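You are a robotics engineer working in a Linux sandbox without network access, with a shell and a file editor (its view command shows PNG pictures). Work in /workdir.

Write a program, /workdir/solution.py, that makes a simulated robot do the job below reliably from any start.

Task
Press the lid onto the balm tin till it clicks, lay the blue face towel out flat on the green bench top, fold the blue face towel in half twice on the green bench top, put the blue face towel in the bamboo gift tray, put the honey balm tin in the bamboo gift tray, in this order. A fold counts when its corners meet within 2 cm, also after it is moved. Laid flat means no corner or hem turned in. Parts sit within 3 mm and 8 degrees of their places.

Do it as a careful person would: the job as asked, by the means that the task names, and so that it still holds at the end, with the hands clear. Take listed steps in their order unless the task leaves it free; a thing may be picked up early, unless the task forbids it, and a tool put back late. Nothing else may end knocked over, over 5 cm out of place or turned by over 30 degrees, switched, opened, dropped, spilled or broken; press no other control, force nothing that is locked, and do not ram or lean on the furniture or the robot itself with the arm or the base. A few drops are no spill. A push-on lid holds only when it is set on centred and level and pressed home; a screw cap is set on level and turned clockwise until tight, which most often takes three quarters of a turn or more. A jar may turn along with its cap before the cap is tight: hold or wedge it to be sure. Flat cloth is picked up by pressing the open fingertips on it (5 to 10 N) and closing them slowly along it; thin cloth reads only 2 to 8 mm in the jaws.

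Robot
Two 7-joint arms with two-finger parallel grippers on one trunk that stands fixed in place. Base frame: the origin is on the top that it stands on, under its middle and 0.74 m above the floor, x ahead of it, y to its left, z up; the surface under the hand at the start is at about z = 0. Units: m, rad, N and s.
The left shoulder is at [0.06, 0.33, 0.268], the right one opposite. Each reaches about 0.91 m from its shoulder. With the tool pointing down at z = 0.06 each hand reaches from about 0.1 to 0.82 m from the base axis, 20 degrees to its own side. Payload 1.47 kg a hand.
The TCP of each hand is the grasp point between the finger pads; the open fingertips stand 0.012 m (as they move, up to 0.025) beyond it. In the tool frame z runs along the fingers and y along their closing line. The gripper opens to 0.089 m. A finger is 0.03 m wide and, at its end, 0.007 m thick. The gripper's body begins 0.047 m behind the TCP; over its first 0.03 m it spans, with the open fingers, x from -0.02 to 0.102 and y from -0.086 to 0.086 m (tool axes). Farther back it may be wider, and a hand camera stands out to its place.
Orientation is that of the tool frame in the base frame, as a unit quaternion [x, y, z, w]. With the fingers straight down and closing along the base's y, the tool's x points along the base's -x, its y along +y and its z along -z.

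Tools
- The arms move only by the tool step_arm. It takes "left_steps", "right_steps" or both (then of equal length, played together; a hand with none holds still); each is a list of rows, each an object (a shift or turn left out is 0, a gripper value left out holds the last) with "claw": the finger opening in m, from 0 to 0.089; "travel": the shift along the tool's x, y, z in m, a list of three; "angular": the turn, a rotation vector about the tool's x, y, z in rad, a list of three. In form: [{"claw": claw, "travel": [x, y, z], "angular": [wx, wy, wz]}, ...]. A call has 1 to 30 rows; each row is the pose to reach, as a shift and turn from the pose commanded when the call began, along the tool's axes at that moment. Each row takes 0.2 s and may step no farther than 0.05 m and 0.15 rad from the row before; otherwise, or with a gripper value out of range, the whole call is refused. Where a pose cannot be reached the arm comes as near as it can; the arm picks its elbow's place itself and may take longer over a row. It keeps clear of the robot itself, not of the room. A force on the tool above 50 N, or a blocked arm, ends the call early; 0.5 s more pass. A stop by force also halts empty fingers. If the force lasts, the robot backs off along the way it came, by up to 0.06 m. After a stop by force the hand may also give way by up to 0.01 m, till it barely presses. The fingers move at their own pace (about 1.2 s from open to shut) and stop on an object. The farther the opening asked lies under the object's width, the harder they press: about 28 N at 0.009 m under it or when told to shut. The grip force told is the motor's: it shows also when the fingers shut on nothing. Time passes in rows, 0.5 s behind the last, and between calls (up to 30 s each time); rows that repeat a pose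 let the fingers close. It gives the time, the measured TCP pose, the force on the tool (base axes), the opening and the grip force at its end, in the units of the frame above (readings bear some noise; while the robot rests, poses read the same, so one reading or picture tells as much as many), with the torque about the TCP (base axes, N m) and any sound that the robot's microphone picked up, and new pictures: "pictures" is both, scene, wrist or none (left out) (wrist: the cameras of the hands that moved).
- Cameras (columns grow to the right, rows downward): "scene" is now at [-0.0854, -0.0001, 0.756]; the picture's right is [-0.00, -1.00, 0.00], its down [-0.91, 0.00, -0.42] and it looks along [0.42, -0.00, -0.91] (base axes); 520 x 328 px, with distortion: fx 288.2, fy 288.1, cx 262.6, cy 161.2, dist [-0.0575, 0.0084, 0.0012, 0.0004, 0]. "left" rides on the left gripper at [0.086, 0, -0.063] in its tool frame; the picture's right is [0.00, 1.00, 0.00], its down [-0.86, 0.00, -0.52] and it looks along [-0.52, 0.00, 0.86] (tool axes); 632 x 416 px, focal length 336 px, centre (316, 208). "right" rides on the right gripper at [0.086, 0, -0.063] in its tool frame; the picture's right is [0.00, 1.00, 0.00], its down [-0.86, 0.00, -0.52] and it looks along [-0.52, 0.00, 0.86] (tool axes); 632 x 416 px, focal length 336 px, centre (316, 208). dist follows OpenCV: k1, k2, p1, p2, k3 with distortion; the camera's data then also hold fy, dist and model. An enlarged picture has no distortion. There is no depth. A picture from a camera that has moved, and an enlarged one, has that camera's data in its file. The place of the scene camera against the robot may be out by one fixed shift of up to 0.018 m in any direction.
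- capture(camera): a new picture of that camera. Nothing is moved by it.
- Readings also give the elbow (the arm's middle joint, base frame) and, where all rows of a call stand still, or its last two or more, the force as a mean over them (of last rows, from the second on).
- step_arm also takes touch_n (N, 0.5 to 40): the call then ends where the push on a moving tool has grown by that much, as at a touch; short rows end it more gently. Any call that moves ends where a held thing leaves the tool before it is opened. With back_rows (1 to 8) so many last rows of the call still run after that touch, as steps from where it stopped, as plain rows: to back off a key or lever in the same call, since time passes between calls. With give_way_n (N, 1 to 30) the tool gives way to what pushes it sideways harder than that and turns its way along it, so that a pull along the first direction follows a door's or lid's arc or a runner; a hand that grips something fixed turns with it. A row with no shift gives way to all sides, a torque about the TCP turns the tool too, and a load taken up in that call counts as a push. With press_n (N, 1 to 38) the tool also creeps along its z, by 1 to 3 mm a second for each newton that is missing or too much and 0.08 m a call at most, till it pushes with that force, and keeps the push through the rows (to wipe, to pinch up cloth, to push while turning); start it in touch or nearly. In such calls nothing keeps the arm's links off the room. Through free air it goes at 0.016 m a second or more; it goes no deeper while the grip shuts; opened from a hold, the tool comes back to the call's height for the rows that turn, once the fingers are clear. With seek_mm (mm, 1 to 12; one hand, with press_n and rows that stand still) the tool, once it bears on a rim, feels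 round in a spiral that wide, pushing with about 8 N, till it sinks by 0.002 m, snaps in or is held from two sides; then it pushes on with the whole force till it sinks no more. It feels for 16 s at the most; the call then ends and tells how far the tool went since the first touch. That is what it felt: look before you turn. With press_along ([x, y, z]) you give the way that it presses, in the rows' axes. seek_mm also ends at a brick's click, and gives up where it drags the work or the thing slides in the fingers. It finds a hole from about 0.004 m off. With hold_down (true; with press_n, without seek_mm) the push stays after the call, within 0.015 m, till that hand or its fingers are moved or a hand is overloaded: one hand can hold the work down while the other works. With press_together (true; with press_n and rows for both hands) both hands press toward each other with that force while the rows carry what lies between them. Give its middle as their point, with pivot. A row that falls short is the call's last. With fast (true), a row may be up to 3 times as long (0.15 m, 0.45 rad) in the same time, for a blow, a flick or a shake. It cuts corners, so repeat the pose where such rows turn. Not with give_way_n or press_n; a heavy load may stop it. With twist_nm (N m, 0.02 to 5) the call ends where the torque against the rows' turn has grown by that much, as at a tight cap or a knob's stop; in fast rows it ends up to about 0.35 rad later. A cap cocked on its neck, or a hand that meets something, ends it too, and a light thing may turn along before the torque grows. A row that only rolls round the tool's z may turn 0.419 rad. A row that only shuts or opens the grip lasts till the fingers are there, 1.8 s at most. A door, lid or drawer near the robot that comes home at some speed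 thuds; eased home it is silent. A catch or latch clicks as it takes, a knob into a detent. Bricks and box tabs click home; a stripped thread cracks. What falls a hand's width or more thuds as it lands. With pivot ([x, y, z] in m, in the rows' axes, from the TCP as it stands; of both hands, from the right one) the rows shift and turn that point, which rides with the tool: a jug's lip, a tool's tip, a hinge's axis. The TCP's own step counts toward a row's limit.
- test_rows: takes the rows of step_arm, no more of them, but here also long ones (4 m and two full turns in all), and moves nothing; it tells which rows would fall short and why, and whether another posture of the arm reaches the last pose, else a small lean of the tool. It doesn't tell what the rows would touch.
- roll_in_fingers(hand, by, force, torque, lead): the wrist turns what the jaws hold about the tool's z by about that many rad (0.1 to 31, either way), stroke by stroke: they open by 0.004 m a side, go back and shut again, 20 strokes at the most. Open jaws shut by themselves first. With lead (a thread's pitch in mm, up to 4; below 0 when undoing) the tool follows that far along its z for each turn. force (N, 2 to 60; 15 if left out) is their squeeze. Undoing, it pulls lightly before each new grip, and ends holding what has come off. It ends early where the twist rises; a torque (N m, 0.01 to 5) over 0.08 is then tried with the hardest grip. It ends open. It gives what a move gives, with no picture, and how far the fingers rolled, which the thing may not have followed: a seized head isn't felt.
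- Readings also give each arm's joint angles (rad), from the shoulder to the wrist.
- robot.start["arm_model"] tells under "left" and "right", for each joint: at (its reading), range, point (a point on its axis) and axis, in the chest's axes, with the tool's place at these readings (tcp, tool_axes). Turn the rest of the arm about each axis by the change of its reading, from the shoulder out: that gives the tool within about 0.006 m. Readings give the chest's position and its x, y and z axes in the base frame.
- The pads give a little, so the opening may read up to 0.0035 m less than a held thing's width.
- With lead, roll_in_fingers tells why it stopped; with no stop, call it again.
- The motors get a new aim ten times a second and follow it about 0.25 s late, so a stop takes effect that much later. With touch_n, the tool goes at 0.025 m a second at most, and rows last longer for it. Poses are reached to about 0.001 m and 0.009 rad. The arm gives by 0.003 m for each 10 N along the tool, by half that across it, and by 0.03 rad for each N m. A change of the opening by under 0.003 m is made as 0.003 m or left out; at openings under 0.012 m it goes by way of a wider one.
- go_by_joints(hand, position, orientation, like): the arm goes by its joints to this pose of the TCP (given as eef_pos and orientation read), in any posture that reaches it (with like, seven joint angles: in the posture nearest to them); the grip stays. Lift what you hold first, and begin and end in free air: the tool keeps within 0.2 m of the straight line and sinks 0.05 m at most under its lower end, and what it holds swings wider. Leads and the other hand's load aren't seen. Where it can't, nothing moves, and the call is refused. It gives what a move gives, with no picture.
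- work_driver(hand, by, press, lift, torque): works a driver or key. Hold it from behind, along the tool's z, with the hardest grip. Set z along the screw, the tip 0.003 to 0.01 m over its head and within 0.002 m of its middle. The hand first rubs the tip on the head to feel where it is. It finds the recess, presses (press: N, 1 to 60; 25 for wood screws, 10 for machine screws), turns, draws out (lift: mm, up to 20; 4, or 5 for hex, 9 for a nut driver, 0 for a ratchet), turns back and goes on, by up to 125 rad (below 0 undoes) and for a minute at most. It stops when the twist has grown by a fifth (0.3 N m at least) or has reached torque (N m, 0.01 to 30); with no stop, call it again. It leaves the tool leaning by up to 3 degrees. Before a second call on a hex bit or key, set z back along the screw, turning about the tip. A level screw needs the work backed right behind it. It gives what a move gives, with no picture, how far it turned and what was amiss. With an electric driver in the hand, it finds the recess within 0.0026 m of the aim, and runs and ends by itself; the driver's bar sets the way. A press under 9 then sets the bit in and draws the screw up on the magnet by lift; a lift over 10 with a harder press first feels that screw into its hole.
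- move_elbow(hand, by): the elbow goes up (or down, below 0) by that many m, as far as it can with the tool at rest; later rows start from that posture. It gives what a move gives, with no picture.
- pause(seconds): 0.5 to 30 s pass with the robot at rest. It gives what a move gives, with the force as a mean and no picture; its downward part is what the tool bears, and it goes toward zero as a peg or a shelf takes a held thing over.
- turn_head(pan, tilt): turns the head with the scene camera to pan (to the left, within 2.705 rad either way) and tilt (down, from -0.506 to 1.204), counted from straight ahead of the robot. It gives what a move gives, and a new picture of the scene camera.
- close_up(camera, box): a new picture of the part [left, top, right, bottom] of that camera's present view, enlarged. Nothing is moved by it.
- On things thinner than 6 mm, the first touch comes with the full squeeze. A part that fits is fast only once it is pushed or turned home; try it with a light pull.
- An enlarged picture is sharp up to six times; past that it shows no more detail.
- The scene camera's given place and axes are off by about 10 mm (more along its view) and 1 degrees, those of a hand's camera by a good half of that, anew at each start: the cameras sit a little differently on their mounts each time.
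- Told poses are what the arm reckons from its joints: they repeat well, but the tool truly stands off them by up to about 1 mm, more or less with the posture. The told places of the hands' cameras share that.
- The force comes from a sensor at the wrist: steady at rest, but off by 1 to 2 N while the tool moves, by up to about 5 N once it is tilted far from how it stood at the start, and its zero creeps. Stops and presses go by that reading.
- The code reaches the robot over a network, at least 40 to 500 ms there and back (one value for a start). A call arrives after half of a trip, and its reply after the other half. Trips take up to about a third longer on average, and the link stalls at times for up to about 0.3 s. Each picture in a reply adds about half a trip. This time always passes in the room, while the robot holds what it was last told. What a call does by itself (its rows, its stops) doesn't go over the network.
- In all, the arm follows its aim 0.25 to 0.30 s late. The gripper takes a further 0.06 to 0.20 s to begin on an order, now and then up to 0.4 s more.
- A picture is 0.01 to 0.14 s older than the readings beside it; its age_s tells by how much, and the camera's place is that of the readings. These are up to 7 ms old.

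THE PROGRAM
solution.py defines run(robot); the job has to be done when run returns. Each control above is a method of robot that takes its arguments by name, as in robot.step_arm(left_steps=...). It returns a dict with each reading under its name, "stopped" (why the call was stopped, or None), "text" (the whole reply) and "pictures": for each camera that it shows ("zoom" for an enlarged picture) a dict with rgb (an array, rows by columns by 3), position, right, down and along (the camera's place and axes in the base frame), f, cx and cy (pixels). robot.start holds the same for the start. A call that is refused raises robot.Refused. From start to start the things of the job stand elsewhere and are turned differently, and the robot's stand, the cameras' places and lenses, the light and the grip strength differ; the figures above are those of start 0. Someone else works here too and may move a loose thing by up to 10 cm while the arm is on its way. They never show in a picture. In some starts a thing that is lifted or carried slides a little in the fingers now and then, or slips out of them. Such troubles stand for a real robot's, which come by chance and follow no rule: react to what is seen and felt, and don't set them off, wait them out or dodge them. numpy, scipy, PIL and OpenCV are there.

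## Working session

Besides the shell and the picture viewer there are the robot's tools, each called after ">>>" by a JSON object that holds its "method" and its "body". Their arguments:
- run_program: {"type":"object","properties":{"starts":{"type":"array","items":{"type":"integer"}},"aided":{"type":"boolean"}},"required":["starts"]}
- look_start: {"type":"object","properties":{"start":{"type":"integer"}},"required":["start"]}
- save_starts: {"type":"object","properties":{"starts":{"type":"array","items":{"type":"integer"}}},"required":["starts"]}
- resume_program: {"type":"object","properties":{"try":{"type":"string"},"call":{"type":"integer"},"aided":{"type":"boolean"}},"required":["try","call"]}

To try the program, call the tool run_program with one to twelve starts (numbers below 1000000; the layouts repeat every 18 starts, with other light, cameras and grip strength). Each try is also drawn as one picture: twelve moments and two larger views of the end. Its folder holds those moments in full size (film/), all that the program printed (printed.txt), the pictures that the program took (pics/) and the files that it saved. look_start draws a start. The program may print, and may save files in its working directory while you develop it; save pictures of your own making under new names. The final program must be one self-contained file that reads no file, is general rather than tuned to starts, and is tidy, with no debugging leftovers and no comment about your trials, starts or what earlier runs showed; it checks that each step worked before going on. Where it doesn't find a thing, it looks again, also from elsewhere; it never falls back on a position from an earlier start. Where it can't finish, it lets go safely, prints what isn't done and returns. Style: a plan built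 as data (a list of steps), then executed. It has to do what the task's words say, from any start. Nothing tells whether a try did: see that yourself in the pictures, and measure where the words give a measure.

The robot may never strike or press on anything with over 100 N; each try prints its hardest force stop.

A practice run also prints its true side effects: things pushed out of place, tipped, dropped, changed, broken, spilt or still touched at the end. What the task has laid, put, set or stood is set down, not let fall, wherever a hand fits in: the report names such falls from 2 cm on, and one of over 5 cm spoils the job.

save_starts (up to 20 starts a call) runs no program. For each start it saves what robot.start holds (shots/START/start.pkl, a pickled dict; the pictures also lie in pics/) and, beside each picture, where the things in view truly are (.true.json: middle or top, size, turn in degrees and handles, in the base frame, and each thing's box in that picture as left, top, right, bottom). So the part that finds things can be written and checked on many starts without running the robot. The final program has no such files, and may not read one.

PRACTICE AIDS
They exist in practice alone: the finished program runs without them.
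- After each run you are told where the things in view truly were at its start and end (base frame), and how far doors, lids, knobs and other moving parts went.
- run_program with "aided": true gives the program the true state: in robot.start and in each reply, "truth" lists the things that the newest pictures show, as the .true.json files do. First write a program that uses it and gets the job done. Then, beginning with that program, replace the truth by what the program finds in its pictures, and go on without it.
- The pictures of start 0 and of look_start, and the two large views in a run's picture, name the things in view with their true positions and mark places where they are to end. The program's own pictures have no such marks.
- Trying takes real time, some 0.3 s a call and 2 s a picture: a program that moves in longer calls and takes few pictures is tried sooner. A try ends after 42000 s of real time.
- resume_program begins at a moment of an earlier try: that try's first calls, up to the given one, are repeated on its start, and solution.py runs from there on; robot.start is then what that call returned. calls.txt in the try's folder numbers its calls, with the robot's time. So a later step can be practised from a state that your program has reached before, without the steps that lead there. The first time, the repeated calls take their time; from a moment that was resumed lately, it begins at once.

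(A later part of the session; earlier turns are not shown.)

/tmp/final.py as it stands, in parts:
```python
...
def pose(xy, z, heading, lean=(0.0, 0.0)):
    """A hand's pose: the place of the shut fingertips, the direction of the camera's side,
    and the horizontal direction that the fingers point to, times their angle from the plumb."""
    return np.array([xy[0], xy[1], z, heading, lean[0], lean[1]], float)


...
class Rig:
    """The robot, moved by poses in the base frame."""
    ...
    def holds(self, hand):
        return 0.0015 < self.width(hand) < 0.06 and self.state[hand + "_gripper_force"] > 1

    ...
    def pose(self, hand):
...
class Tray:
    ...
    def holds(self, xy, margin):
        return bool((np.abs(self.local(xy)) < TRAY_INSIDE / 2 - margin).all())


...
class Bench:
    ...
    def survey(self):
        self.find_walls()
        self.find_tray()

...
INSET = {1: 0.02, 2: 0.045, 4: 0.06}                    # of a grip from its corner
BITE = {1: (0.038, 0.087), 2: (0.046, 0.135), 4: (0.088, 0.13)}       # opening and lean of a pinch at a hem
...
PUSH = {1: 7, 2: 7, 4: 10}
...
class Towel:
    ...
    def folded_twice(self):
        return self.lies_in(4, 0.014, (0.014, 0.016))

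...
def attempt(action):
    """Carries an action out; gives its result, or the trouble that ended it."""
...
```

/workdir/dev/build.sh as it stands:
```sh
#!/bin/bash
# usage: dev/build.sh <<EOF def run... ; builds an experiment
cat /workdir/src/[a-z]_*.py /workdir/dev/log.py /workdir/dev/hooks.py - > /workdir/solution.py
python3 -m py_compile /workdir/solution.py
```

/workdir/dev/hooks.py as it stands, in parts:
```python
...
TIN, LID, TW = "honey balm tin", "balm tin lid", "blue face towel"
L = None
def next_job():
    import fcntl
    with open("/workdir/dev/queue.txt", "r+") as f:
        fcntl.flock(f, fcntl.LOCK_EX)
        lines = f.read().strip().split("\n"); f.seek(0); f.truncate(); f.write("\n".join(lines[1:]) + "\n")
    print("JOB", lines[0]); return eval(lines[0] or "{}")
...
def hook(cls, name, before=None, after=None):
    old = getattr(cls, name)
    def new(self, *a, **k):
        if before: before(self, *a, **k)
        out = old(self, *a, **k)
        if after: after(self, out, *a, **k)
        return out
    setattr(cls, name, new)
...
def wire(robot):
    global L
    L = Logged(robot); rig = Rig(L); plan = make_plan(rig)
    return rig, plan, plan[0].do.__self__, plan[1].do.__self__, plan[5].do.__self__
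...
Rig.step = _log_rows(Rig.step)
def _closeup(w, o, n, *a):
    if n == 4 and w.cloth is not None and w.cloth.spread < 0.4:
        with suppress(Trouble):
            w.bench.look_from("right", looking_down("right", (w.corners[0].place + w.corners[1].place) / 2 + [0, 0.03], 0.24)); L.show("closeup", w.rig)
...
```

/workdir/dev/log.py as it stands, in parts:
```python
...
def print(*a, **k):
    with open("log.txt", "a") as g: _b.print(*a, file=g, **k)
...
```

```bash
cd /workdir; cat dev/tile.py; cat dev/at.py; grep -n "releasing\|pinched\|packed\|^put" runs/048_start114/log.txt | cut -c1-160 | tail -12; ls runs/048_start114/pics | tail -14
```

```text
#!/usr/bin/env python3
"""tile.py out cols files..."""
import sys, cv2, numpy as np, os
out, cols = sys.argv[1], int(sys.argv[2])
W = int(os.environ.get("W", 632)); H = int(W * 416 / 632)
ims = []
for f in sys.argv[3:]:
    im = cv2.imread(f)
    s = min(W / im.shape[1], H / im.shape[0])
    im = cv2.resize(im, None, fx=s, fy=s, interpolation=cv2.INTER_AREA if s < 1 else cv2.INTER_CUBIC)
    c = np.zeros((H, W, 3), np.uint8); c[:im.shape[0], :im.shape[1]] = im[:H, :W]
    parts = f.split("/")
    cv2.putText(c, (parts[1][:16] + " " if len(parts) > 2 else "") + os.path.basename(f)[:-4], (4, 14), 0, 0.45, (0, 0, 255), 1)
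    ims.append(c)
while len(ims) % cols: ims.append(np.zeros((H, W, 3), np.uint8))
cv2.imwrite(out, np.vstack([np.hstack(ims[i:i + cols]) for i in range(0, len(ims), cols)]))
#!/usr/bin/env python3
"""at.py run n... : picture files of the calls numbered n in log.txt"""
import sys,json,glob,os,numpy as np
def files(run):
    T=[json.loads(l) for l in open(run+'/truth.jsonl')]
    P=[f for f in sorted(glob.glob(run+'/pics/*.png'),key=lambda f:int(os.path.basename(f).split('_')[0])) if not os.path.basename(f).startswith('000') and os.path.exists(f[:-4]+'.json')]
    out={};i=0
    for t in T:
        for cam,pos in t['cams'].items():
            for j in range(i,len(P)):
                if P[j].endswith(cam+'.png') and np.abs(np.array(json.load(open(P[j][:-4]+'.json'))['position'])-pos).max()<1e-6:
                    out[t['n']]=(P[j],t); i=j+1; break
    return out
if __name__=='__main__':
    F=files(sys.argv[1])
    for n in sys.argv[2:]:
        print(F[max(k for k in F if k<=int(n))][0],end=' ')
129:[205] t=428.8 real=1748 pinched | r [ 0.542 -0.539  0.004  0.032 -0.     0.267] F[-0.4, 0.6, 7.4] w=0.008 g=20.1
130:   OWN pinched [[0.571, -0.15, 0.019], [0.573, -0.155, 0.003], [0.578, -0.552, 0.003], [0.582, -0.536, 0.037]] open 0.49 top 0.037 max h 402 3d 402
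134:[210] t=437.2 real=1834 releasing | r [ 0.527 -0.183  0.033  0.035  0.014 -0.454] F[0.1, -0.6, -0.3] w=0.0068 g=17.7
135:   OWN releasing [[0.572, -0.148, 0.015], [0.573, -0.154, 0.003], [0.564, -0.193, 0.037], [0.565, -0.157, 0.052]] open 0.26 top 0.062 max h 46 3d 53
139:put the towel in the tray
147:[230] t=476.1 real=1995 pinched | l [ 0.521 -0.212  0.009  0.093  0.033 -0.326] F[0.6, -0.2, 11.4] w=0.0181 g=23.2
148:   OWN pinched [[0.57, -0.18, 0.015], [0.569, -0.185, 0.01], [0.567, -0.183, 0.053], [0.566, -0.176, 0.019]] open 0.22 top 0.057 max h 9 3d 43
149:[233] t=481.7 real=2084 releasing | l [ 0.488  0.119  0.021  0.    -0.002 -0.319] F[0.2, -0.2, 2.5] w=0.016 g=18.1
150:   OWN releasing [[0.537, 0.142, 0.017], [0.537, 0.137, 0.013], [0.536, 0.145, 0.064], [0.536, 0.148, 0.028]] open 0.21 top 0.069 max h 11 3d 52
151:[237] t=488.8 real=2132 packed True
152:   OWN packed [[0.543, 0.169, 0.008], [0.545, 0.153, 0.008], [0.538, 0.177, 0.02], [0.542, 0.177, 0.01]] open 0.25 top 0.041 max h 25 3d 28
153:put the tin in the tray
268_left.json
268_left.png
269_scene.json
269_scene.png
273_left.json
273_left.png
275_left.json
275_left.png
277_left.json
277_left.png
287_left.json
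287_left.png
289_scene.json
289_scene.png
```

```bash
cd /workdir && for r in 114 120 123; do n=$(grep "releasing | l\|pinched | l\|packed" runs/048_start$r/log.txt | grep -o "^\[[0-9]*\]" | tr -d '[]' | tail -3); echo $r $n; set -- $n; python3 dev/at.py runs/048_start$r $(($1-1)) $(($2-1)) $3; echo; done > /tmp/l.txt; cat /tmp/l.txt; W=520 python3 dev/tile.py v/a.png 3 $(grep -o "runs[^ ]*" /tmp/l.txt)
```

```text
114 230 233 237
runs/048_start114/pics/265_left.png runs/048_start114/pics/268_left.png runs/048_start114/pics/273_left.png 
120 182 185 189
runs/048_start120/pics/215_left.png runs/048_start120/pics/218_left.png runs/048_start120/pics/223_left.png 
123 173 176 180
runs/048_start123/pics/204_left.png runs/048_start123/pics/207_left.png runs/048_start123/pics/212_left.png 
```

View /workdir/v/a.png

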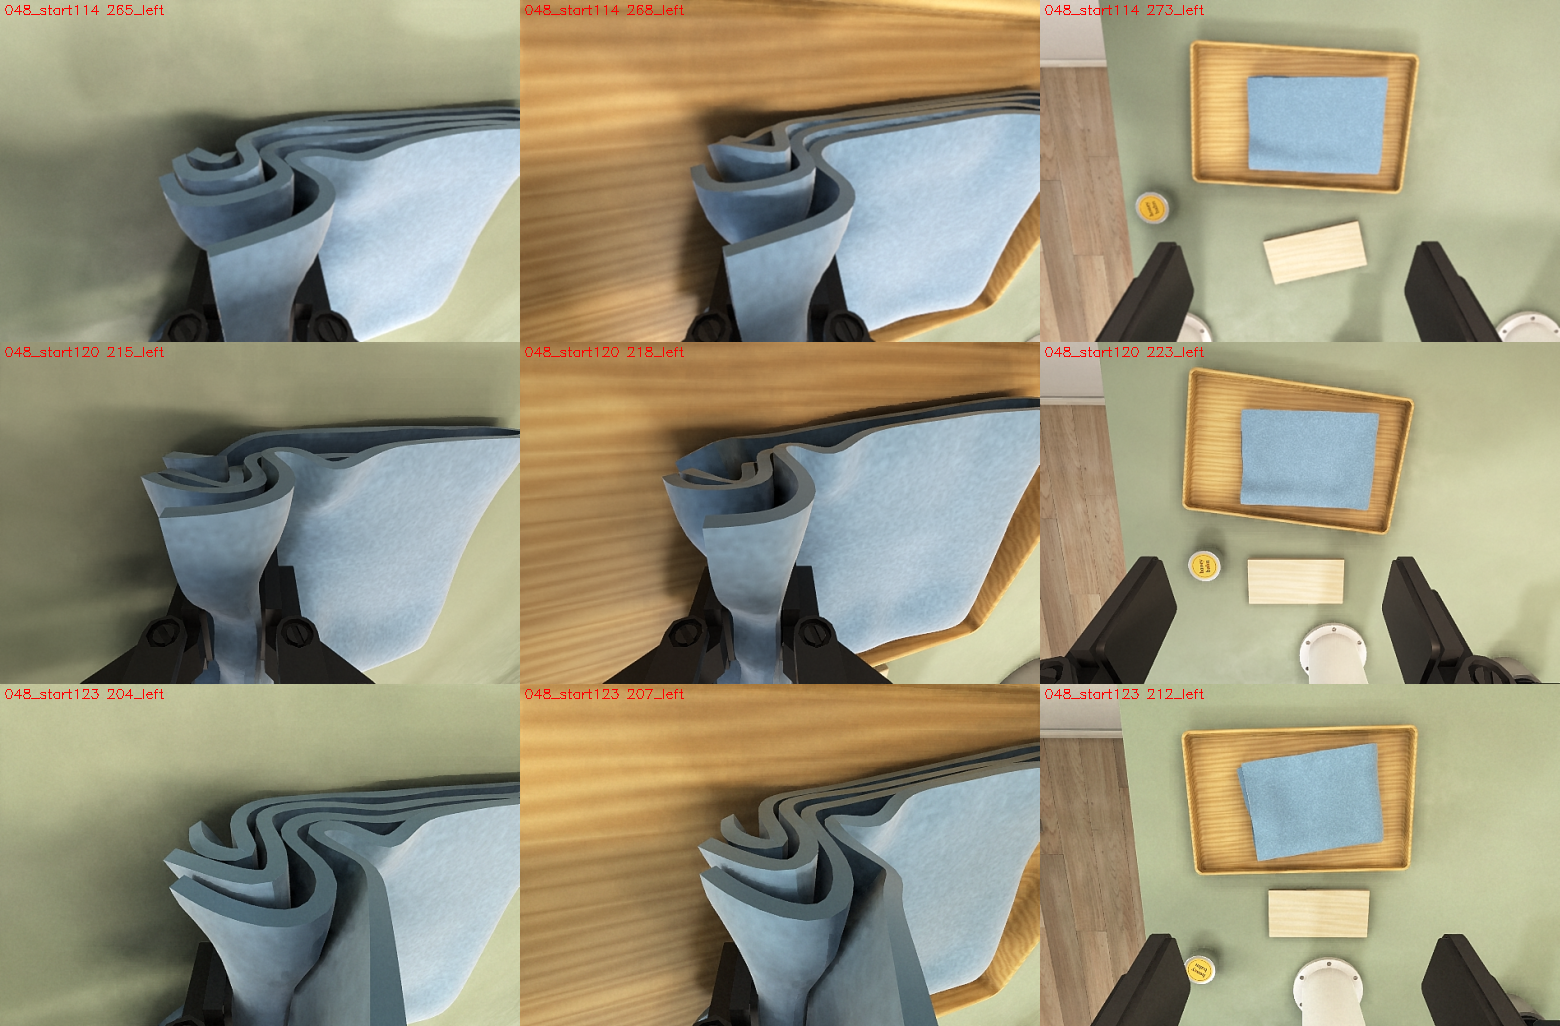

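```bash
cd /workdir && cat dev/log.py | head -70; head -c 900 runs/048_start114/state.jsonl; echo; cat dev/bite.py
```

```text
# ================= development only =================
import time as _time, pickle as _pickle, json as _json
np.set_printoptions(precision=3, suppress=True, linewidth=200)
_MODEL = {'arm_model': {'left': {'at': [1.34617, -0.38781, -1.11195, 2.07921, -0.36442, 1.26065, -2.75937], 'range': [[-3.05433, 3.05433], [-2.02458, 2.05949], [-3.05433, 3.05433], [-0.05236, 3.15905], [-3.05433, 3.05433], [-1.65806, 3.10669], [-3.05433, 3.05433]], 'point': [[0.06, 0.33, 0.0], [0.06, 0.33, 0.0], [0.0353, 0.438, 0.2713], [0.086, 0.4275, 0.2801], [0.4196, 0.3236, 0.2448], [0.4196, 0.3236, 0.2448], [0.4902, 0.2954, 0.1479]], 'axis': [[0.0, 0.0, -1.0], [0.9749, 0.2228, 0.0], [0.0842, -0.3686, -0.9258], [0.2469, 0.9078, -0.339], [-0.8843, 0.3542, 0.3043], [0.372, 0.9282, 0.0006], [-0.0012, -0.0002, 1.0]], 'slides': [False, False, False, False, False, False, False], 'tcp': [0.4904, 0.2954, -0.0019], 'tool_axes': [[-1.0, -0.001, -0.0012], [-0.001, 1.0, 0.0002], [0.0012, 0.0002, -1.0]]}, 'right': {'at': [0.90809, -0.39985, -0.27943, 2.18306, -0.1103, 1.34495, -2.46702], 'range': [[-3.05433, 3.05433], [-2.02458, 2.05949], [-3.05433, 3.05433], [-0.05236, 3.15905], [-3.05433, 3.05433], [-1.65806, 3.10669], [-3.05433, 3.05433]], 'point': [[0.06, -0.33, 0.0], [0.06, -0.33, 0.0], [-0.0102, -0.4199, 0.2699], [0.0298, -0.3922, 0.2896], [0.3094, -0.1797, 0.2882], [0.3094, -0.1797, 0.2882], [0.3688, -0.1321, 0.1913]], 'axis': [[0.0, 0.0, 1.0], [-0.7884, 0.6152, 0.0], [-0.2395, -0.3069, 0.9211], [-0.6014, 0.7917, 0.1074], [0.7614, 0.6087, -0.2231], [-0.6244, 0.7811, 0.0002], [0.0005, 0.0006, -1.0]], 'slides': [False, False, False, False, False, False, False], 'tcp': [0.3689, -0.1321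, 0.0415], 'tool_axes': [[-1.0, 0.0002, -0.0005], [0.0002, 1.0, 0.0006], [0.0005, 0.0006, -1.0]]}}, 'chest position': [-0.0001, -0.0, 0.2678]}
import builtins as _b
def print(*a, **k):
    with open("log.txt", "a") as g: _b.print(*a, file=g, **k)
class Logged:
    def __init__(self, robot):
        self._r, self.Refused, self.n, self.t0, self.quiet = robot, robot.Refused, 0, _time.time(), False
        self.start = dict(robot.start)
        if "arm_model" not in self.start: self.start["arm_model"] = _MODEL["arm_model"]
        self.truths, self.alarms = {}, []
        self._note(self.start)
        self.last = self.start
        self._keep("start", {}, self.start)
    def _note(self, out):
        for t in out.get("truth", []): self.truths[t["name"]] = t
    def _keep(self, name, kw, out):
        with open("state.jsonl", "a") as g: g.write(_json.dumps({"n": self.n, "name": name, "opts": {k: v for k, v in kw.items() if not k.endswith("_steps")}, "rows": max([len(v) for k, v in kw.items() if k.endswith("_steps")] + [0]), "stopped": out.get("stopped"), "state": {k: v for k, v in out.items() if k.startswith(("left_", "right_", "clock"))}}) + "\n")
    def __getattr__(self, name):
        def f(**kw):
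            out = getattr(self._r, name)(**kw)
            self.n += 1; self._note(out)
            if "left_eef_pos" in out: self.last = out; self._keep(name, kw, out)
            notes = [l[:200] for l in out["text"].split("\n") if not l.startswith(("left_","right_","chest","head","clock","stopped in","picture","hardest press","stops so far")) and "joints allow" not in l and "times; it has" not in l and l != "taken"]
            st = out.get("stopped") or ""
            if notes or (st and "as much as was asked" not in st) or name == "go_by_joints": print(f"   [{self.n}] {name}", st[:130], notes)
            if (st and "as much as was asked" not in st) or any("leant" in n for n in notes): self.alarms.append((self.n, st[:90], notes[:1]))
            if out.get("pictures") and out.get("truth"):
                with open("truth.jsonl", "a") as g: g.write(_json.dumps({"n": self.n, "cams": {k: np.asarray(p["position"]).tolist() for k, p in out["pictures"].items()}, "state": {k: v for k, v in self.last.items() if k.startswith(("left_","right_","clock"))}, "truth": out["truth"]}) + "\n")
            return out
        return f
    def show(self, tag, rig, *hands, things=()):
        o = self.last
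        s = f"[{self.n}] t={o['clock']} real={_time.time()-self.t0:.0f} {tag}"
        for h in hands: s += f" | {h[0]} {np.round(rig.pose(h),4)} F{o[h+'_wrist_force']} w={o[h+'_width']} g={o[h+'_gripper_force']}"
        for n in things:
            t = self.truths.get(n)
            if t and n == "blue face towel": s += f"\n      own {t['own_corners']} open {t['lies_open']} top {t['top_z']}"
            elif t: s += f"\n      {n} {t['centre']} tilt {t.get('tilt')}"
        print(s)
{"n": 0, "name": "start", "opts": {}, "rows": 0, "stopped": null, "state": {"clock": 0.0, "left_eef_pos": [0.3877, -0.0598, 0.3215], "left_orientation": [0.0, 1.0, 0.0, 0.001], "left_wrist_force": [0.0, 0.0, 0.0], "left_ft_torque": [0.0, 0.0, 0.0], "left_width": 0.0887, "left_gripper_force": 0.0, "left_joint angles": [0.784, 0.103, 0.094, 1.651, -0.01, 1.388, -2.262], "left_elbow": [0.115, 0.269, 0.554], "right_eef_pos": [0.4257, -0.4787, 0.3032], "right_orientation": [0.0, 1.0, 0.001, 0.0], "right_wrist_force": [0.0, 0.0, 0.0], "right_ft_torque": [0.0, 0.0, 0.0], "right_width": 0.0887, "right_gripper_force": 0.0, "right_joint angles": [-1.152, -0.372, 0.648, 2.112, 0.229, 1.337, 2.55], "right_elbow": [0.0621, -0.2561, 0.556]}}
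{"n": 1, "name": "go_by_joints", "opts": {"hand": "right", "position": [0.4257, -0.4787, 0.3032], "like": [-1.4234838489299368, -0.47181279067350085, 0.8462605871
import sys,re,os,numpy as np
rows=[]
for run in sys.argv[1:]:
    f=run+'/log.txt' if os.path.exists(run+'/log.txt') else run+'/printed.txt'
    order=None; stage=''; out=''
    for l in open(f):
        if not l.startswith((' ','[')): stage=l.strip()
        m=re.search(r'\| r \[(.*?)\].*w=([\d.]+) g=([\d.]+)',l)
        if m: P=np.array([float(x) for x in m[1].split()])*1000; w=float(m[2])*1000; g=float(m[3])
        if 'lies_in' in l: verdict='True' in l
        m=re.match(r'\s+OWN (\w+) (\[\[.*\]\])',l)
        if not m: continue
        tag,o=m[1],np.array(eval(m[2]))*1000
        if tag=='lies1' and verdict:
            c=o.mean(0); order=np.argsort([-(np.arctan2(p[1]-c[1],p[0]-c[0])) for p in o])
        if order is None: continue
        A,B,C,D=o[order]
        if tag=='lies2' and stage=='fold the towel in half': O0=o[order]; out=''
        if stage.endswith('again'):
            if tag=='pinched':
                u=(O0[1]-O0[2])[:2]; u/=np.linalg.norm(u); s=lambda v:v[:2]@u
                dA,dB=s(O0[0]-A),s(O0[1]-B); bC,bD=s(P[:3]-O0[2])+dB,s(P[:3]-O0[3])+dA; O1=o[order]
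                out='%s w %4.1f g %2.0f z %2.0f in %2.0f dragB %2.0f A %2.0f biteC %2.0f D %2.0f'%(run[5:],w,g,P[2],s(P[:3]-O0[2]),dB,dA,bC,bD)
            if tag=='releasing': R=P; out+=' | w %4.1f g %2.0f moved B %2.0f'%(w,g,s(O1[1]-B))
            if tag=='lies4' and '|' in out: print(out,'| land C %3.0f D %3.0f | minus bite C %3.0f D %3.0f'%(s(C-R[:3]),s(D-R[:3]),s(C-R[:3])-bC,s(D-R[:3])-bD))
```

```bash
cd /workdir && cat > dev/t_load.py <<'EOF'
import sys,json,re,numpy as np
from scipy.spatial.transform import Rotation as R
np.set_printoptions(precision=2,suppress=True,linewidth=220)
for run in sys.argv[1:]:
    S=[json.loads(l) for l in open(run+'/state.jsonl')]
    idx=[i for i,s in enumerate(S) if s['rows']>12 and 'press_n' in s['opts']]
    for i in idx:
        out=run[5:]
        for s in S[i-2:i+2]:
            st=s['state']; p=np.array(st['left_eef_pos']); M=R.from_quat(st['left_orientation']).as_matrix(); w=st['left_width']
            ext=np.sqrt(0.055**2-(w/2-0.009)**2)-0.030
            tips=[p+ext*M[:,2]+sg*(w/2+0.0035)*M[:,1] for sg in (1,-1)]
            tips.sort(key=lambda t:-t[1])
            F=np.array(st['left_wrist_force']); Tq=np.array(st['left_ft_torque'])
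            out+=' | w%4.1f zo%5.1f zi%5.1f yi %4.0f Fy%5.1f Fz%5.1f Tx%5.2f'%(w*1000,tips[0][2]*1000,tips[1][2]*1000,tips[1][1]*1000,F[1],F[2],Tq[0])
        print(out)
EOF
python3 dev/t_load.py runs/048_*; python3 dev/t_load.py runs/045_* | head
```

```text
048_start110 | w88.4 zo 23.4 zi 35.5 yi   15 Fy  0.5 Fz -0.4 Tx-0.09 | w88.8 zo  1.9 zi 14.3 yi   11 Fy  0.4 Fz  2.2 Tx-0.10 | w31.8 zo  0.6 zi 13.0 yi   11 Fy  1.5 Fz  9.3 Tx-0.11 | w17.0 zo  4.3 zi 12.2 yi   13 Fy -3.6 Fz 12.2 Tx-0.38
048_start111 | w88.8 zo 23.8 zi 36.2 yi   32 Fy  0.1 Fz -0.4 Tx-0.06 | w88.8 zo  2.6 zi 15.0 yi   31 Fy  0.4 Fz  1.4 Tx-0.20 | w31.5 zo  0.5 zi 12.7 yi   29 Fy  2.0 Fz  9.7 Tx-0.11 | w18.0 zo  3.6 zi 11.7 yi   32 Fy -1.7 Fz 11.7 Tx-0.43
048_start112 | w88.8 zo 24.6 zi 36.8 yi   31 Fy  0.3 Fz  0.0 Tx-0.06 | w88.8 zo  2.7 zi 15.1 yi   27 Fy  0.0 Fz  1.9 Tx-0.05 | w30.0 zo  1.1 zi 12.7 yi   28 Fy  2.5 Fz 10.0 Tx-0.09 | w17.6 zo  4.5 zi 12.5 yi   30 Fy -2.2 Fz 12.0 Tx-0.29
048_start113 | w88.8 zo 23.9 zi 36.1 yi   28 Fy -0.6 Fz  0.6 Tx 0.12 | w88.8 zo  2.2 zi 14.6 yi   24 Fy  0.2 Fz  2.6 Tx-0.02 | w32.0 zo  0.6 zi 12.7 yi   24 Fy  2.2 Fz 10.9 Tx 0.20 | w18.0 zo  4.2 zi 12.4 yi   25 Fy -3.0 Fz 13.2 Tx-0.14
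048_start114 | w88.7 zo 23.1 zi 35.9 yi -224 Fy  0.8 Fz  0.5 Tx-0.10 | w88.7 zo  1.9 zi 14.3 yi -228 Fy  1.1 Fz  2.8 Tx-0.14 | w32.9 zo  0.5 zi 13.0 yi -228 Fy  3.8 Fz  9.5 Tx 0.03 | w18.1 zo  4.0 zi 12.1 yi -224 Fy -0.2 Fz 11.4 Tx-0.20
048_start116 | w88.8 zo 24.2 zi 37.0 yi -178 Fy  0.5 Fz -0.4 Tx-0.07 | w88.8 zo  1.4 zi 14.4 yi -180 Fy  0.3 Fz  1.6 Tx-0.13 | w31.8 zo  0.8 zi 12.8 yi -181 Fy  3.9 Fz 10.7 Tx 0.02 | w18.5 zo  3.4 zi 11.7 yi -179 Fy -1.2 Fz 10.9 Tx-0.36
048_start117 | w88.9 zo 23.8 zi 36.3 yi  -27 Fy -0.5 Fz  0.2 Tx 0.08 | w88.9 zo  2.1 zi 14.8 yi  -30 Fy  0.2 Fz  2.1 Tx-0.02 | w32.5 zo  0.7 zi 13.2 yi  -31 Fy  0.8 Fz  9.3 Tx 0.12 | w18.7 zo  3.5 zi 11.8 yi  -28 Fy -2.0 Fz 13.0 Tx-0.19
048_start118 | w88.4 zo 23.6 zi 35.9 yi   32 Fy -0.2 Fz  0.0 Tx 0.02 | w88.7 zo  2.7 zi 15.3 yi   29 Fy  0.6 Fz  1.7 Tx-0.08 | w31.3 zo  1.0 zi 13.2 yi   29 Fy  1.7 Fz  8.5 Tx-0.12 | w18.0 zo  4.3 zi 12.5 yi   30 Fy -2.3 Fz 12.0 Tx-0.33
048_start120 | w88.9 zo 24.0 zi 36.3 yi   80 Fy -0.4 Fz  0.1 Tx 0.08 | w88.9 zo  2.6 zi 15.1 yi   76 Fy  0.4 Fz  1.6 Tx-0.04 | w31.2 zo  0.6 zi 12.5 yi   76 Fy  1.5 Fz 11.2 Tx 0.03 | w16.5 zo  4.5 zi 11.9 yi   80 Fy -1.6 Fz 13.5 Tx-0.22
048_start122 | w88.8 zo 22.8 zi 35.6 yi   70 Fy  0.3 Fz -0.3 Tx-0.06 | w88.8 zo  1.6 zi 14.8 yi   68 Fy  0.6 Fz  1.4 Tx-0.11 | w32.3 zo  0.6 zi 12.6 yi   69 Fy  4.8 Fz 10.4 Tx-0.11 | w16.0 zo  4.7 zi 12.1 yi   72 Fy -1.1 Fz 10.6 Tx-0.43
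048_start123 | w88.9 zo 23.9 zi 36.4 yi   72 Fy  0.6 Fz  0.7 Tx-0.08 | w89.1 zo  1.2 zi 14.1 yi   68 Fy  0.9 Fz  2.6 Tx-0.15 | w31.9 zo  0.3 zi 12.4 yi   69 Fy  2.1 Fz  8.7 Tx-0.03 | w19.6 zo  2.7 zi 11.4 yi   69 Fy -2.4 Fz 11.8 Tx-0.34
048_start125 | w88.3 zo 22.7 zi 35.5 yi   26 Fy  0.4 Fz  0.1 Tx-0.05 | w88.7 zo  1.7 zi 14.9 yi   22 Fy  1.2 Fz  2.4 Tx-0.16 | w32.9 zo  0.6 zi 12.8 yi   22 Fy  3.4 Fz  9.6 Tx-0.08 | w19.2 zo  3.7 zi 12.1 yi   23 Fy -2.5 Fz 11.2 Tx-0.33
045_start100 | w88.7 zo 21.7 zi 37.3 yi   32 Fy  0.1 Fz -0.3 Tx-0.02 | w88.7 zo  0.4 zi 16.0 yi   29 Fy  0.4 Fz  0.7 Tx-0.07 | w33.6 zo  0.9 zi 14.0 yi   30 Fy  1.5 Fz  3.5 Tx-0.11 | w17.7 zo  4.7 zi 12.9 yi   32 Fy -2.7 Fz  8.0 Tx-0.34
045_start101 | w88.3 zo 22.1 zi 37.7 yi  -14 Fy -0.2 Fz -0.4 Tx 0.00 | w88.8 zo  0.0 zi 15.7 yi  -19 Fy -0.5 Fz  1.1 Tx-0.04 | w32.8 zo  0.8 zi 13.4 yi  -18 Fy  1.2 Fz  3.5 Tx-0.05 | w16.8 zo  5.0 zi 12.8 yi  -16 Fy -1.9 Fz  8.4 Tx-0.26
045_start103 | w88.9 zo 22.7 zi 38.6 yi -121 Fy -0.2 Fz  0.3 Tx 0.05 | w88.9 zo  0.7 zi 16.6 yi -124 Fy  0.2 Fz  1.6 Tx-0.03 | w32.5 zo  1.6 zi 14.1 yi -124 Fy  2.0 Fz  5.2 Tx-0.06 | w17.9 zo  5.7 zi 13.8 yi -122 Fy -1.8 Fz  8.8 Tx-0.18
045_start107 | w88.8 zo 21.9 zi 37.6 yi   42 Fy -0.5 Fz  0.0 Tx 0.08 | w88.8 zo  0.4 zi 16.2 yi   39 Fy -0.2 Fz  1.0 Tx-0.01 | w31.5 zo  1.2 zi 13.4 yi   41 Fy  0.7 Fz  4.3 Tx-0.01 | w17.1 zo  4.0 zi 11.8 yi   43 Fy -2.3 Fz  8.4 Tx-0.31
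045_start91 | w88.7 zo 21.8 zi 37.5 yi   10 Fy  0.2 Fz  0.9 Tx-0.02 | w88.7 zo  0.8 zi 16.7 yi    6 Fy  0.3 Fz  1.9 Tx-0.04 | w34.0 zo  1.6 zi 14.5 yi    6 Fy  1.6 Fz  4.8 Tx-0.05 | w17.6 zo  6.0 zi 14.0 yi    9 Fy -2.4 Fz  9.5 Tx-0.28
045_start96 | w88.7 zo 22.7 zi 38.5 yi -210 Fy  0.9 Fz -0.1 Tx-0.13 | w88.7 zo  0.7 zi 16.7 yi -214 Fy  0.4 Fz  1.2 Tx-0.17 | w34.5 zo  1.3 zi 14.4 yi -214 Fy  2.0 Fz  3.6 Tx-0.17 | w14.7 zo  5.5 zi 12.5 yi -210 Fy -0.6 Fz  7.9 Tx-0.28
```

```bash
cd /workdir && cat dev/fold2_run.py; for r in 120 114 122; do grep -n "lies_in 4\|closeup\|walls" runs/048_start$r/log.txt | cut -c1-170; done; sed -n '160,172p' runs/048_start120/calls.txt | cut -c1-160
```

```text
def run(robot):
    r, plan, b, t, w = wire(robot)
    for k, v in next_job().items():
        globals()[k].update(v)
    b.survey()
    print("fold the towel in half")
    if w.folded_once():
        for s in plan[7:9]:
            print(s.name)
            if isinstance(attempt(s.do), Trouble): break
            holds(s)
    finish([])
5:   walls [ 0.639 -0.493] tray [0.427 0.403] [0.215 0.34 ] -7.68408203125 zone [0.539 0.148]
106:[165] t=326.4 real=1411 lies_in 4 True quad [ 0.398  0.149  0.542  0.167  0.557 -0.049  0.407 -0.054] sides [0.145 0.216 0.15  0.203] stray 0.0048 spread 0.255
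111:[170] t=332.7 real=1417 closeup
10:   walls [ 0.69  -0.787] tray [0.476 0.095] [0.216 0.34 ] -3.4967041015625 zone [ 0.58  -0.153]
136:[214] t=445.1 real=1864 lies_in 4 True quad [ 0.429 -0.152  0.574 -0.137  0.582 -0.351  0.436 -0.356] sides [0.146 0.214 0.146 0.204] stray 0.0039 spread 0.252
138:[216] t=448.4 real=1868 closeup
10:   walls [ 0.639 -0.544] tray [0.4   0.385] [0.216 0.339] -1.9778366088867188 zone [0.539 0.139]
110:[164] t=334.2 real=1457 lies_in 4 True quad [ 0.392  0.141  0.537  0.158  0.544 -0.058  0.397 -0.062] sides [0.146 0.216 0.147 0.203] stray 0.0041 spread 0.253
112:[166] t=337.2 real=1460 closeup
160 319.6 s capture
161 319.9 s capture
162 321.3 s step_arm
163 322.7 s step_arm
164 326.4 s step_arm
165 326.6 s capture
166 328.0 s go_by_joints
167 329.1 s go_by_joints
168 330.2 s go_by_joints
169 332.7 s step_arm
170 332.9 s capture
171 334.4 s go_by_joints
172 337.9 s step_arm
```

```bash
cd /workdir && cat > dev/pack_run.py <<'EOF'
X = {}
def order4():
    o = np.array(L.truths[TW]["own_corners"]) * 1000
    return np.argsort(o[:, 2])
def report(tag, hand="left", cam="scene"):
    L.capture(camera=cam)
    o = np.array(L.truths[TW]["own_corners"])[X["order"]] * 1000
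    d = o[:, None] - o[None]; s = L.last
    _b.print("%-8s B moved (%3.0f %3.0f) " % (tag, *(o[0] - X["B"])[:2]) + " ".join("%s(%3.0f %3.0f %2.0f)" % (n, *(p - np.r_[o[0, :2], 0])) for n, p in zip("BADC", o)),
             "max %.0f w %.1f Fz %.1f" % (np.linalg.norm(d[..., :2], axis=-1).max(), 1000 * s[hand + "_width"], s[hand + "_wrist_force"][2]))
_step = Rig.step
def staged(rig, rows, claws, **options):
    if "press_n" in options and X.get("stages") and len(rows["left"]) > 8:
        n = len(rows["left"])
        for a, b in zip(X["stages"], X["stages"][1:] + [n]):
            z = rig.pose("left")[2] - rows["left"][max(a - 1, 0)][2]
            _step(rig, {"left": [p + [0, 0, z, 0, 0, 0] for p in rows["left"][a:b]]}, {"left": claws["left"][a:b]}, **options)
            report("row %d" % b, cam="left")
        return False
    return _step(rig, rows, claws, **options)
Rig.step = staged
hook(Towel, "pinch", after=lambda w, o, *a: report("pinched"))
def run(robot):
    r, plan, b, t, w = wire(robot)
    job = next_job(); _b.print(job)
    for k, v in job.items():
        globals()[k].update(v)
    b.survey()
    w.folded_twice()
    X["order"] = order4(); X["B"] = np.array(L.truths[TW]["own_corners"])[X["order"][0]] * 1000
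    report("before")
    print("put the towel in the tray")
    trouble = attempt(w.pack)
    if trouble: _b.print(trouble)
    else: _b.print(holds(plan[8])); report("packed")
SNAP = True
EOF
python3 - <<'EOF'
s=open('/workdir/dev/hooks.py').read()
i=s.index("def _closeup")
open('/workdir/dev/hooks.py','w').write(s[:i])
EOF
dev/build.sh < dev/pack_run.py; cat > dev/queue.txt <<'EOF'
dict(X={"stages":[0,3,5,7,9,11,13]})
dict(PUSH={4:22},BITE={4:(0.088,0.11)})
dict(INSET={4:0.095})
EOF
```

```text
(no output)
```

>>> {"method": "resume_program", "body": {"try": "048_start120", "call": 165, "aided": true}}

```text
start 120: the program ran to its end; ended at 385 s after 51 calls; force stops 0; side effects: none; picture: runs/049_start120/film.png
truly, at the start (base frame, m): balm tin lid middle [0.12, 0.561, 0.006], turned 43.0 degrees; blue face towel middle [0.375, -0.255, 0.02], its own corners [[0.374, -0.146, 0.01], [0.455, -0.2, 0.003], [0.439, -0.216, 0.016], [0.223, -0.299, 0.004]], 27% lying open; green bench top top [0.264, 0.105, 0.0], turned -90.0 degrees; bamboo gift tray inside top [0.427, 0.402, 0.005], turned -7.0 degrees; honey balm tin middle [0.205, 0.326, 0.022], turned 46.0 degrees
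truly, at the end (base frame, m): balm tin lid middle [0.245, 0.554, 0.022], turned 1.0 degrees; blue face towel middle [0.42, 0.385, 0.017], its own corners [[0.5, 0.458, 0.008], [0.495, 0.48, 0.008], [0.493, 0.49, 0.009], [0.492, 0.486, 0.021]], 26% lying open; green bench top top [0.264, 0.105, 0.0], turned -90.0 degrees; bamboo gift tray inside top [0.427, 0.402, 0.005], turned -7.0 degrees; honey balm tin middle [0.245, 0.554, 0.013], turned 99.0 degrees; bamboo gift tray middle [0.427, 0.402, 0.014], turned -7.0 degrees; balm board middle [0.207, 0.4, 0.005], turned -90.0 degrees
{'X': {'stages': [0, 3, 5, 7, 9, 11, 13]}}
before   B moved (  0   0) B(  0   0  3) A( -1   7  8) D( -2  14 13) C( -3   6 23) max 14 w 88.9 Fz 0.2
row 3    B moved (  0  -1) B(  0   0  3) A( -1   8  8) D( -2  14 13) C( -4   5 23) max 14 w 89.1 Fz 8.2
row 5    B moved (  0   0) B(  0   0  3) A( -1   7  8) D( -2  14 13) C( -3   5 23) max 14 w 84.7 Fz 10.4
row 7    B moved (  1   0) B(  0   0  3) A( -1   8  8) D( -3  14 12) C( -4   5 23) max 14 w 74.4 Fz 8.9
row 9    B moved ( -1   0) B(  0   0  3) A( -4   6  7) D( -6  11 11) C( -4   3 29) max 13 w 61.2 Fz 11.5
row 11   B moved ( -4  -1) B(  0   0  3) A( -4   4  7) D( -4   8 13) C( -1   2 35) max 9 w 52.4 Fz 8.6
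row 13   B moved ( -8  -8) B(  0   0  9) A( -2   3 14) D( -2   6 19) C( -2   0 44) max 6 w 41.1 Fz 5.7
row 15   B moved ( -8 -14) B(  0   0  8) A(  1   2 14) D(  1   5 18) C( -2   1 38) max 5 w 31.9 Fz 9.0
pinched  B moved ( -2 -29) B(  0   0  9) A(  1   3 15) D(  1   7 20) C( -6   7 59) max 9 w 15.6 Fz 12.3
True
packed   B moved (-39 309) B(  0   0  8) A( -5  22  8) D( -7  32  9) C( -8  28 21) max 33 w 88.9 Fz -0.1
```

>>> {"method": "resume_program", "body": {"try": "048_start120", "call": 165, "aided": true}}

```text
start 120: the program ran to its end; ended at 378 s after 38 calls; force stops 0; side effects: none; picture: runs/050_start120/film.png
truly, at the start (base frame, m): balm tin lid middle [0.12, 0.561, 0.006], turned 43.0 degrees; blue face towel middle [0.375, -0.255, 0.02], its own corners [[0.374, -0.146, 0.01], [0.455, -0.2, 0.003], [0.439, -0.216, 0.016], [0.223, -0.299, 0.004]], 27% lying open; green bench top top [0.264, 0.105, 0.0], turned -90.0 degrees; bamboo gift tray inside top [0.427, 0.402, 0.005], turned -7.0 degrees; honey balm tin middle [0.205, 0.326, 0.022], turned 46.0 degrees
truly, at the end (base frame, m): balm tin lid middle [0.245, 0.554, 0.022], turned 1.0 degrees; blue face towel middle [0.419, 0.387, 0.017], its own corners [[0.496, 0.464, 0.008], [0.494, 0.482, 0.008], [0.491, 0.492, 0.009], [0.49, 0.488, 0.021]], 26% lying open; green bench top top [0.264, 0.105, 0.0], turned -90.0 degrees; bamboo gift tray inside top [0.427, 0.402, 0.005], turned -7.0 degrees; honey balm tin middle [0.245, 0.554, 0.013], turned 99.0 degrees; bamboo gift tray middle [0.427, 0.402, 0.014], turned -7.0 degrees; balm board middle [0.207, 0.4, 0.005], turned -90.0 degrees
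{'PUSH': {4: 22}, 'BITE': {4: (0.088, 0.11)}}
before   B moved (  0   0) B(  0   0  3) A( -1   7  8) D( -2  14 13) C( -3   6 23) max 14 w 88.9 Fz 0.1
pinched  B moved ( -1 -26) B(  0   0 13) A(  0   2 18) D(  1   3 25) C(  0 -14 66) max 17 w 16.5 Fz 22.3
True
packed   B moved (-43 315) B(  0   0  8) A( -2  18  8) D( -5  28  9) C( -6  24 21) max 28 w 88.4 Fz -0.2
```

>>> {"method": "resume_program", "body": {"try": "048_start120", "call": 165, "aided": true}}

```text
start 120: the program ran to its end; ended at 357 s after 23 calls; force stops 0; side effects: none; picture: runs/051_start120/film.png
truly, at the start (base frame, m): balm tin lid middle [0.12, 0.561, 0.006], turned 43.0 degrees; blue face towel middle [0.375, -0.255, 0.02], its own corners [[0.374, -0.146, 0.01], [0.455, -0.2, 0.003], [0.439, -0.216, 0.016], [0.223, -0.299, 0.004]], 27% lying open; green bench top top [0.264, 0.105, 0.0], turned -90.0 degrees; bamboo gift tray inside top [0.427, 0.402, 0.005], turned -7.0 degrees; honey balm tin middle [0.205, 0.326, 0.022], turned 46.0 degrees
truly, at the end (base frame, m): blue face towel middle [0.473, 0.052, 0.012], its own corners [[0.539, 0.149, 0.003], [0.538, 0.156, 0.008], [0.537, 0.163, 0.013], [0.536, 0.155, 0.023]], 26% lying open; green bench top top [0.264, 0.105, 0.0], turned -90.0 degrees; bamboo gift tray inside top [0.427, 0.402, 0.005], turned -7.0 degrees; bamboo gift tray middle [0.427, 0.402, 0.014], turned -7.0 degrees; balm board middle [0.207, 0.4, 0.005], turned -90.0 degrees
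{'INSET': {4: 0.095}}
before   B moved (  0   0) B(  0   0  3) A( -1   7  8) D( -2  14 13) C( -3   6 23) max 14 w 88.9 Fz 0.1
the towel's corner is not where it showed
```

```bash
cd /workdir && ls runs/049_start120/pics/*left.png | tail -12; W=480 python3 dev/tile.py v/a.png 3 $(ls runs/049_start120/pics/*left.png | tail -10 | head -9)
```

```text
runs/049_start120/pics/223_left.png
runs/049_start120/pics/225_left.png
runs/049_start120/pics/229_left.png
runs/049_start120/pics/231_left.png
runs/049_start120/pics/234_left.png
runs/049_start120/pics/236_left.png
runs/049_start120/pics/238_left.png
runs/049_start120/pics/240_left.png
runs/049_start120/pics/242_left.png
runs/049_start120/pics/244_left.png
runs/049_start120/pics/248_left.png
runs/049_start120/pics/253_left.png
```

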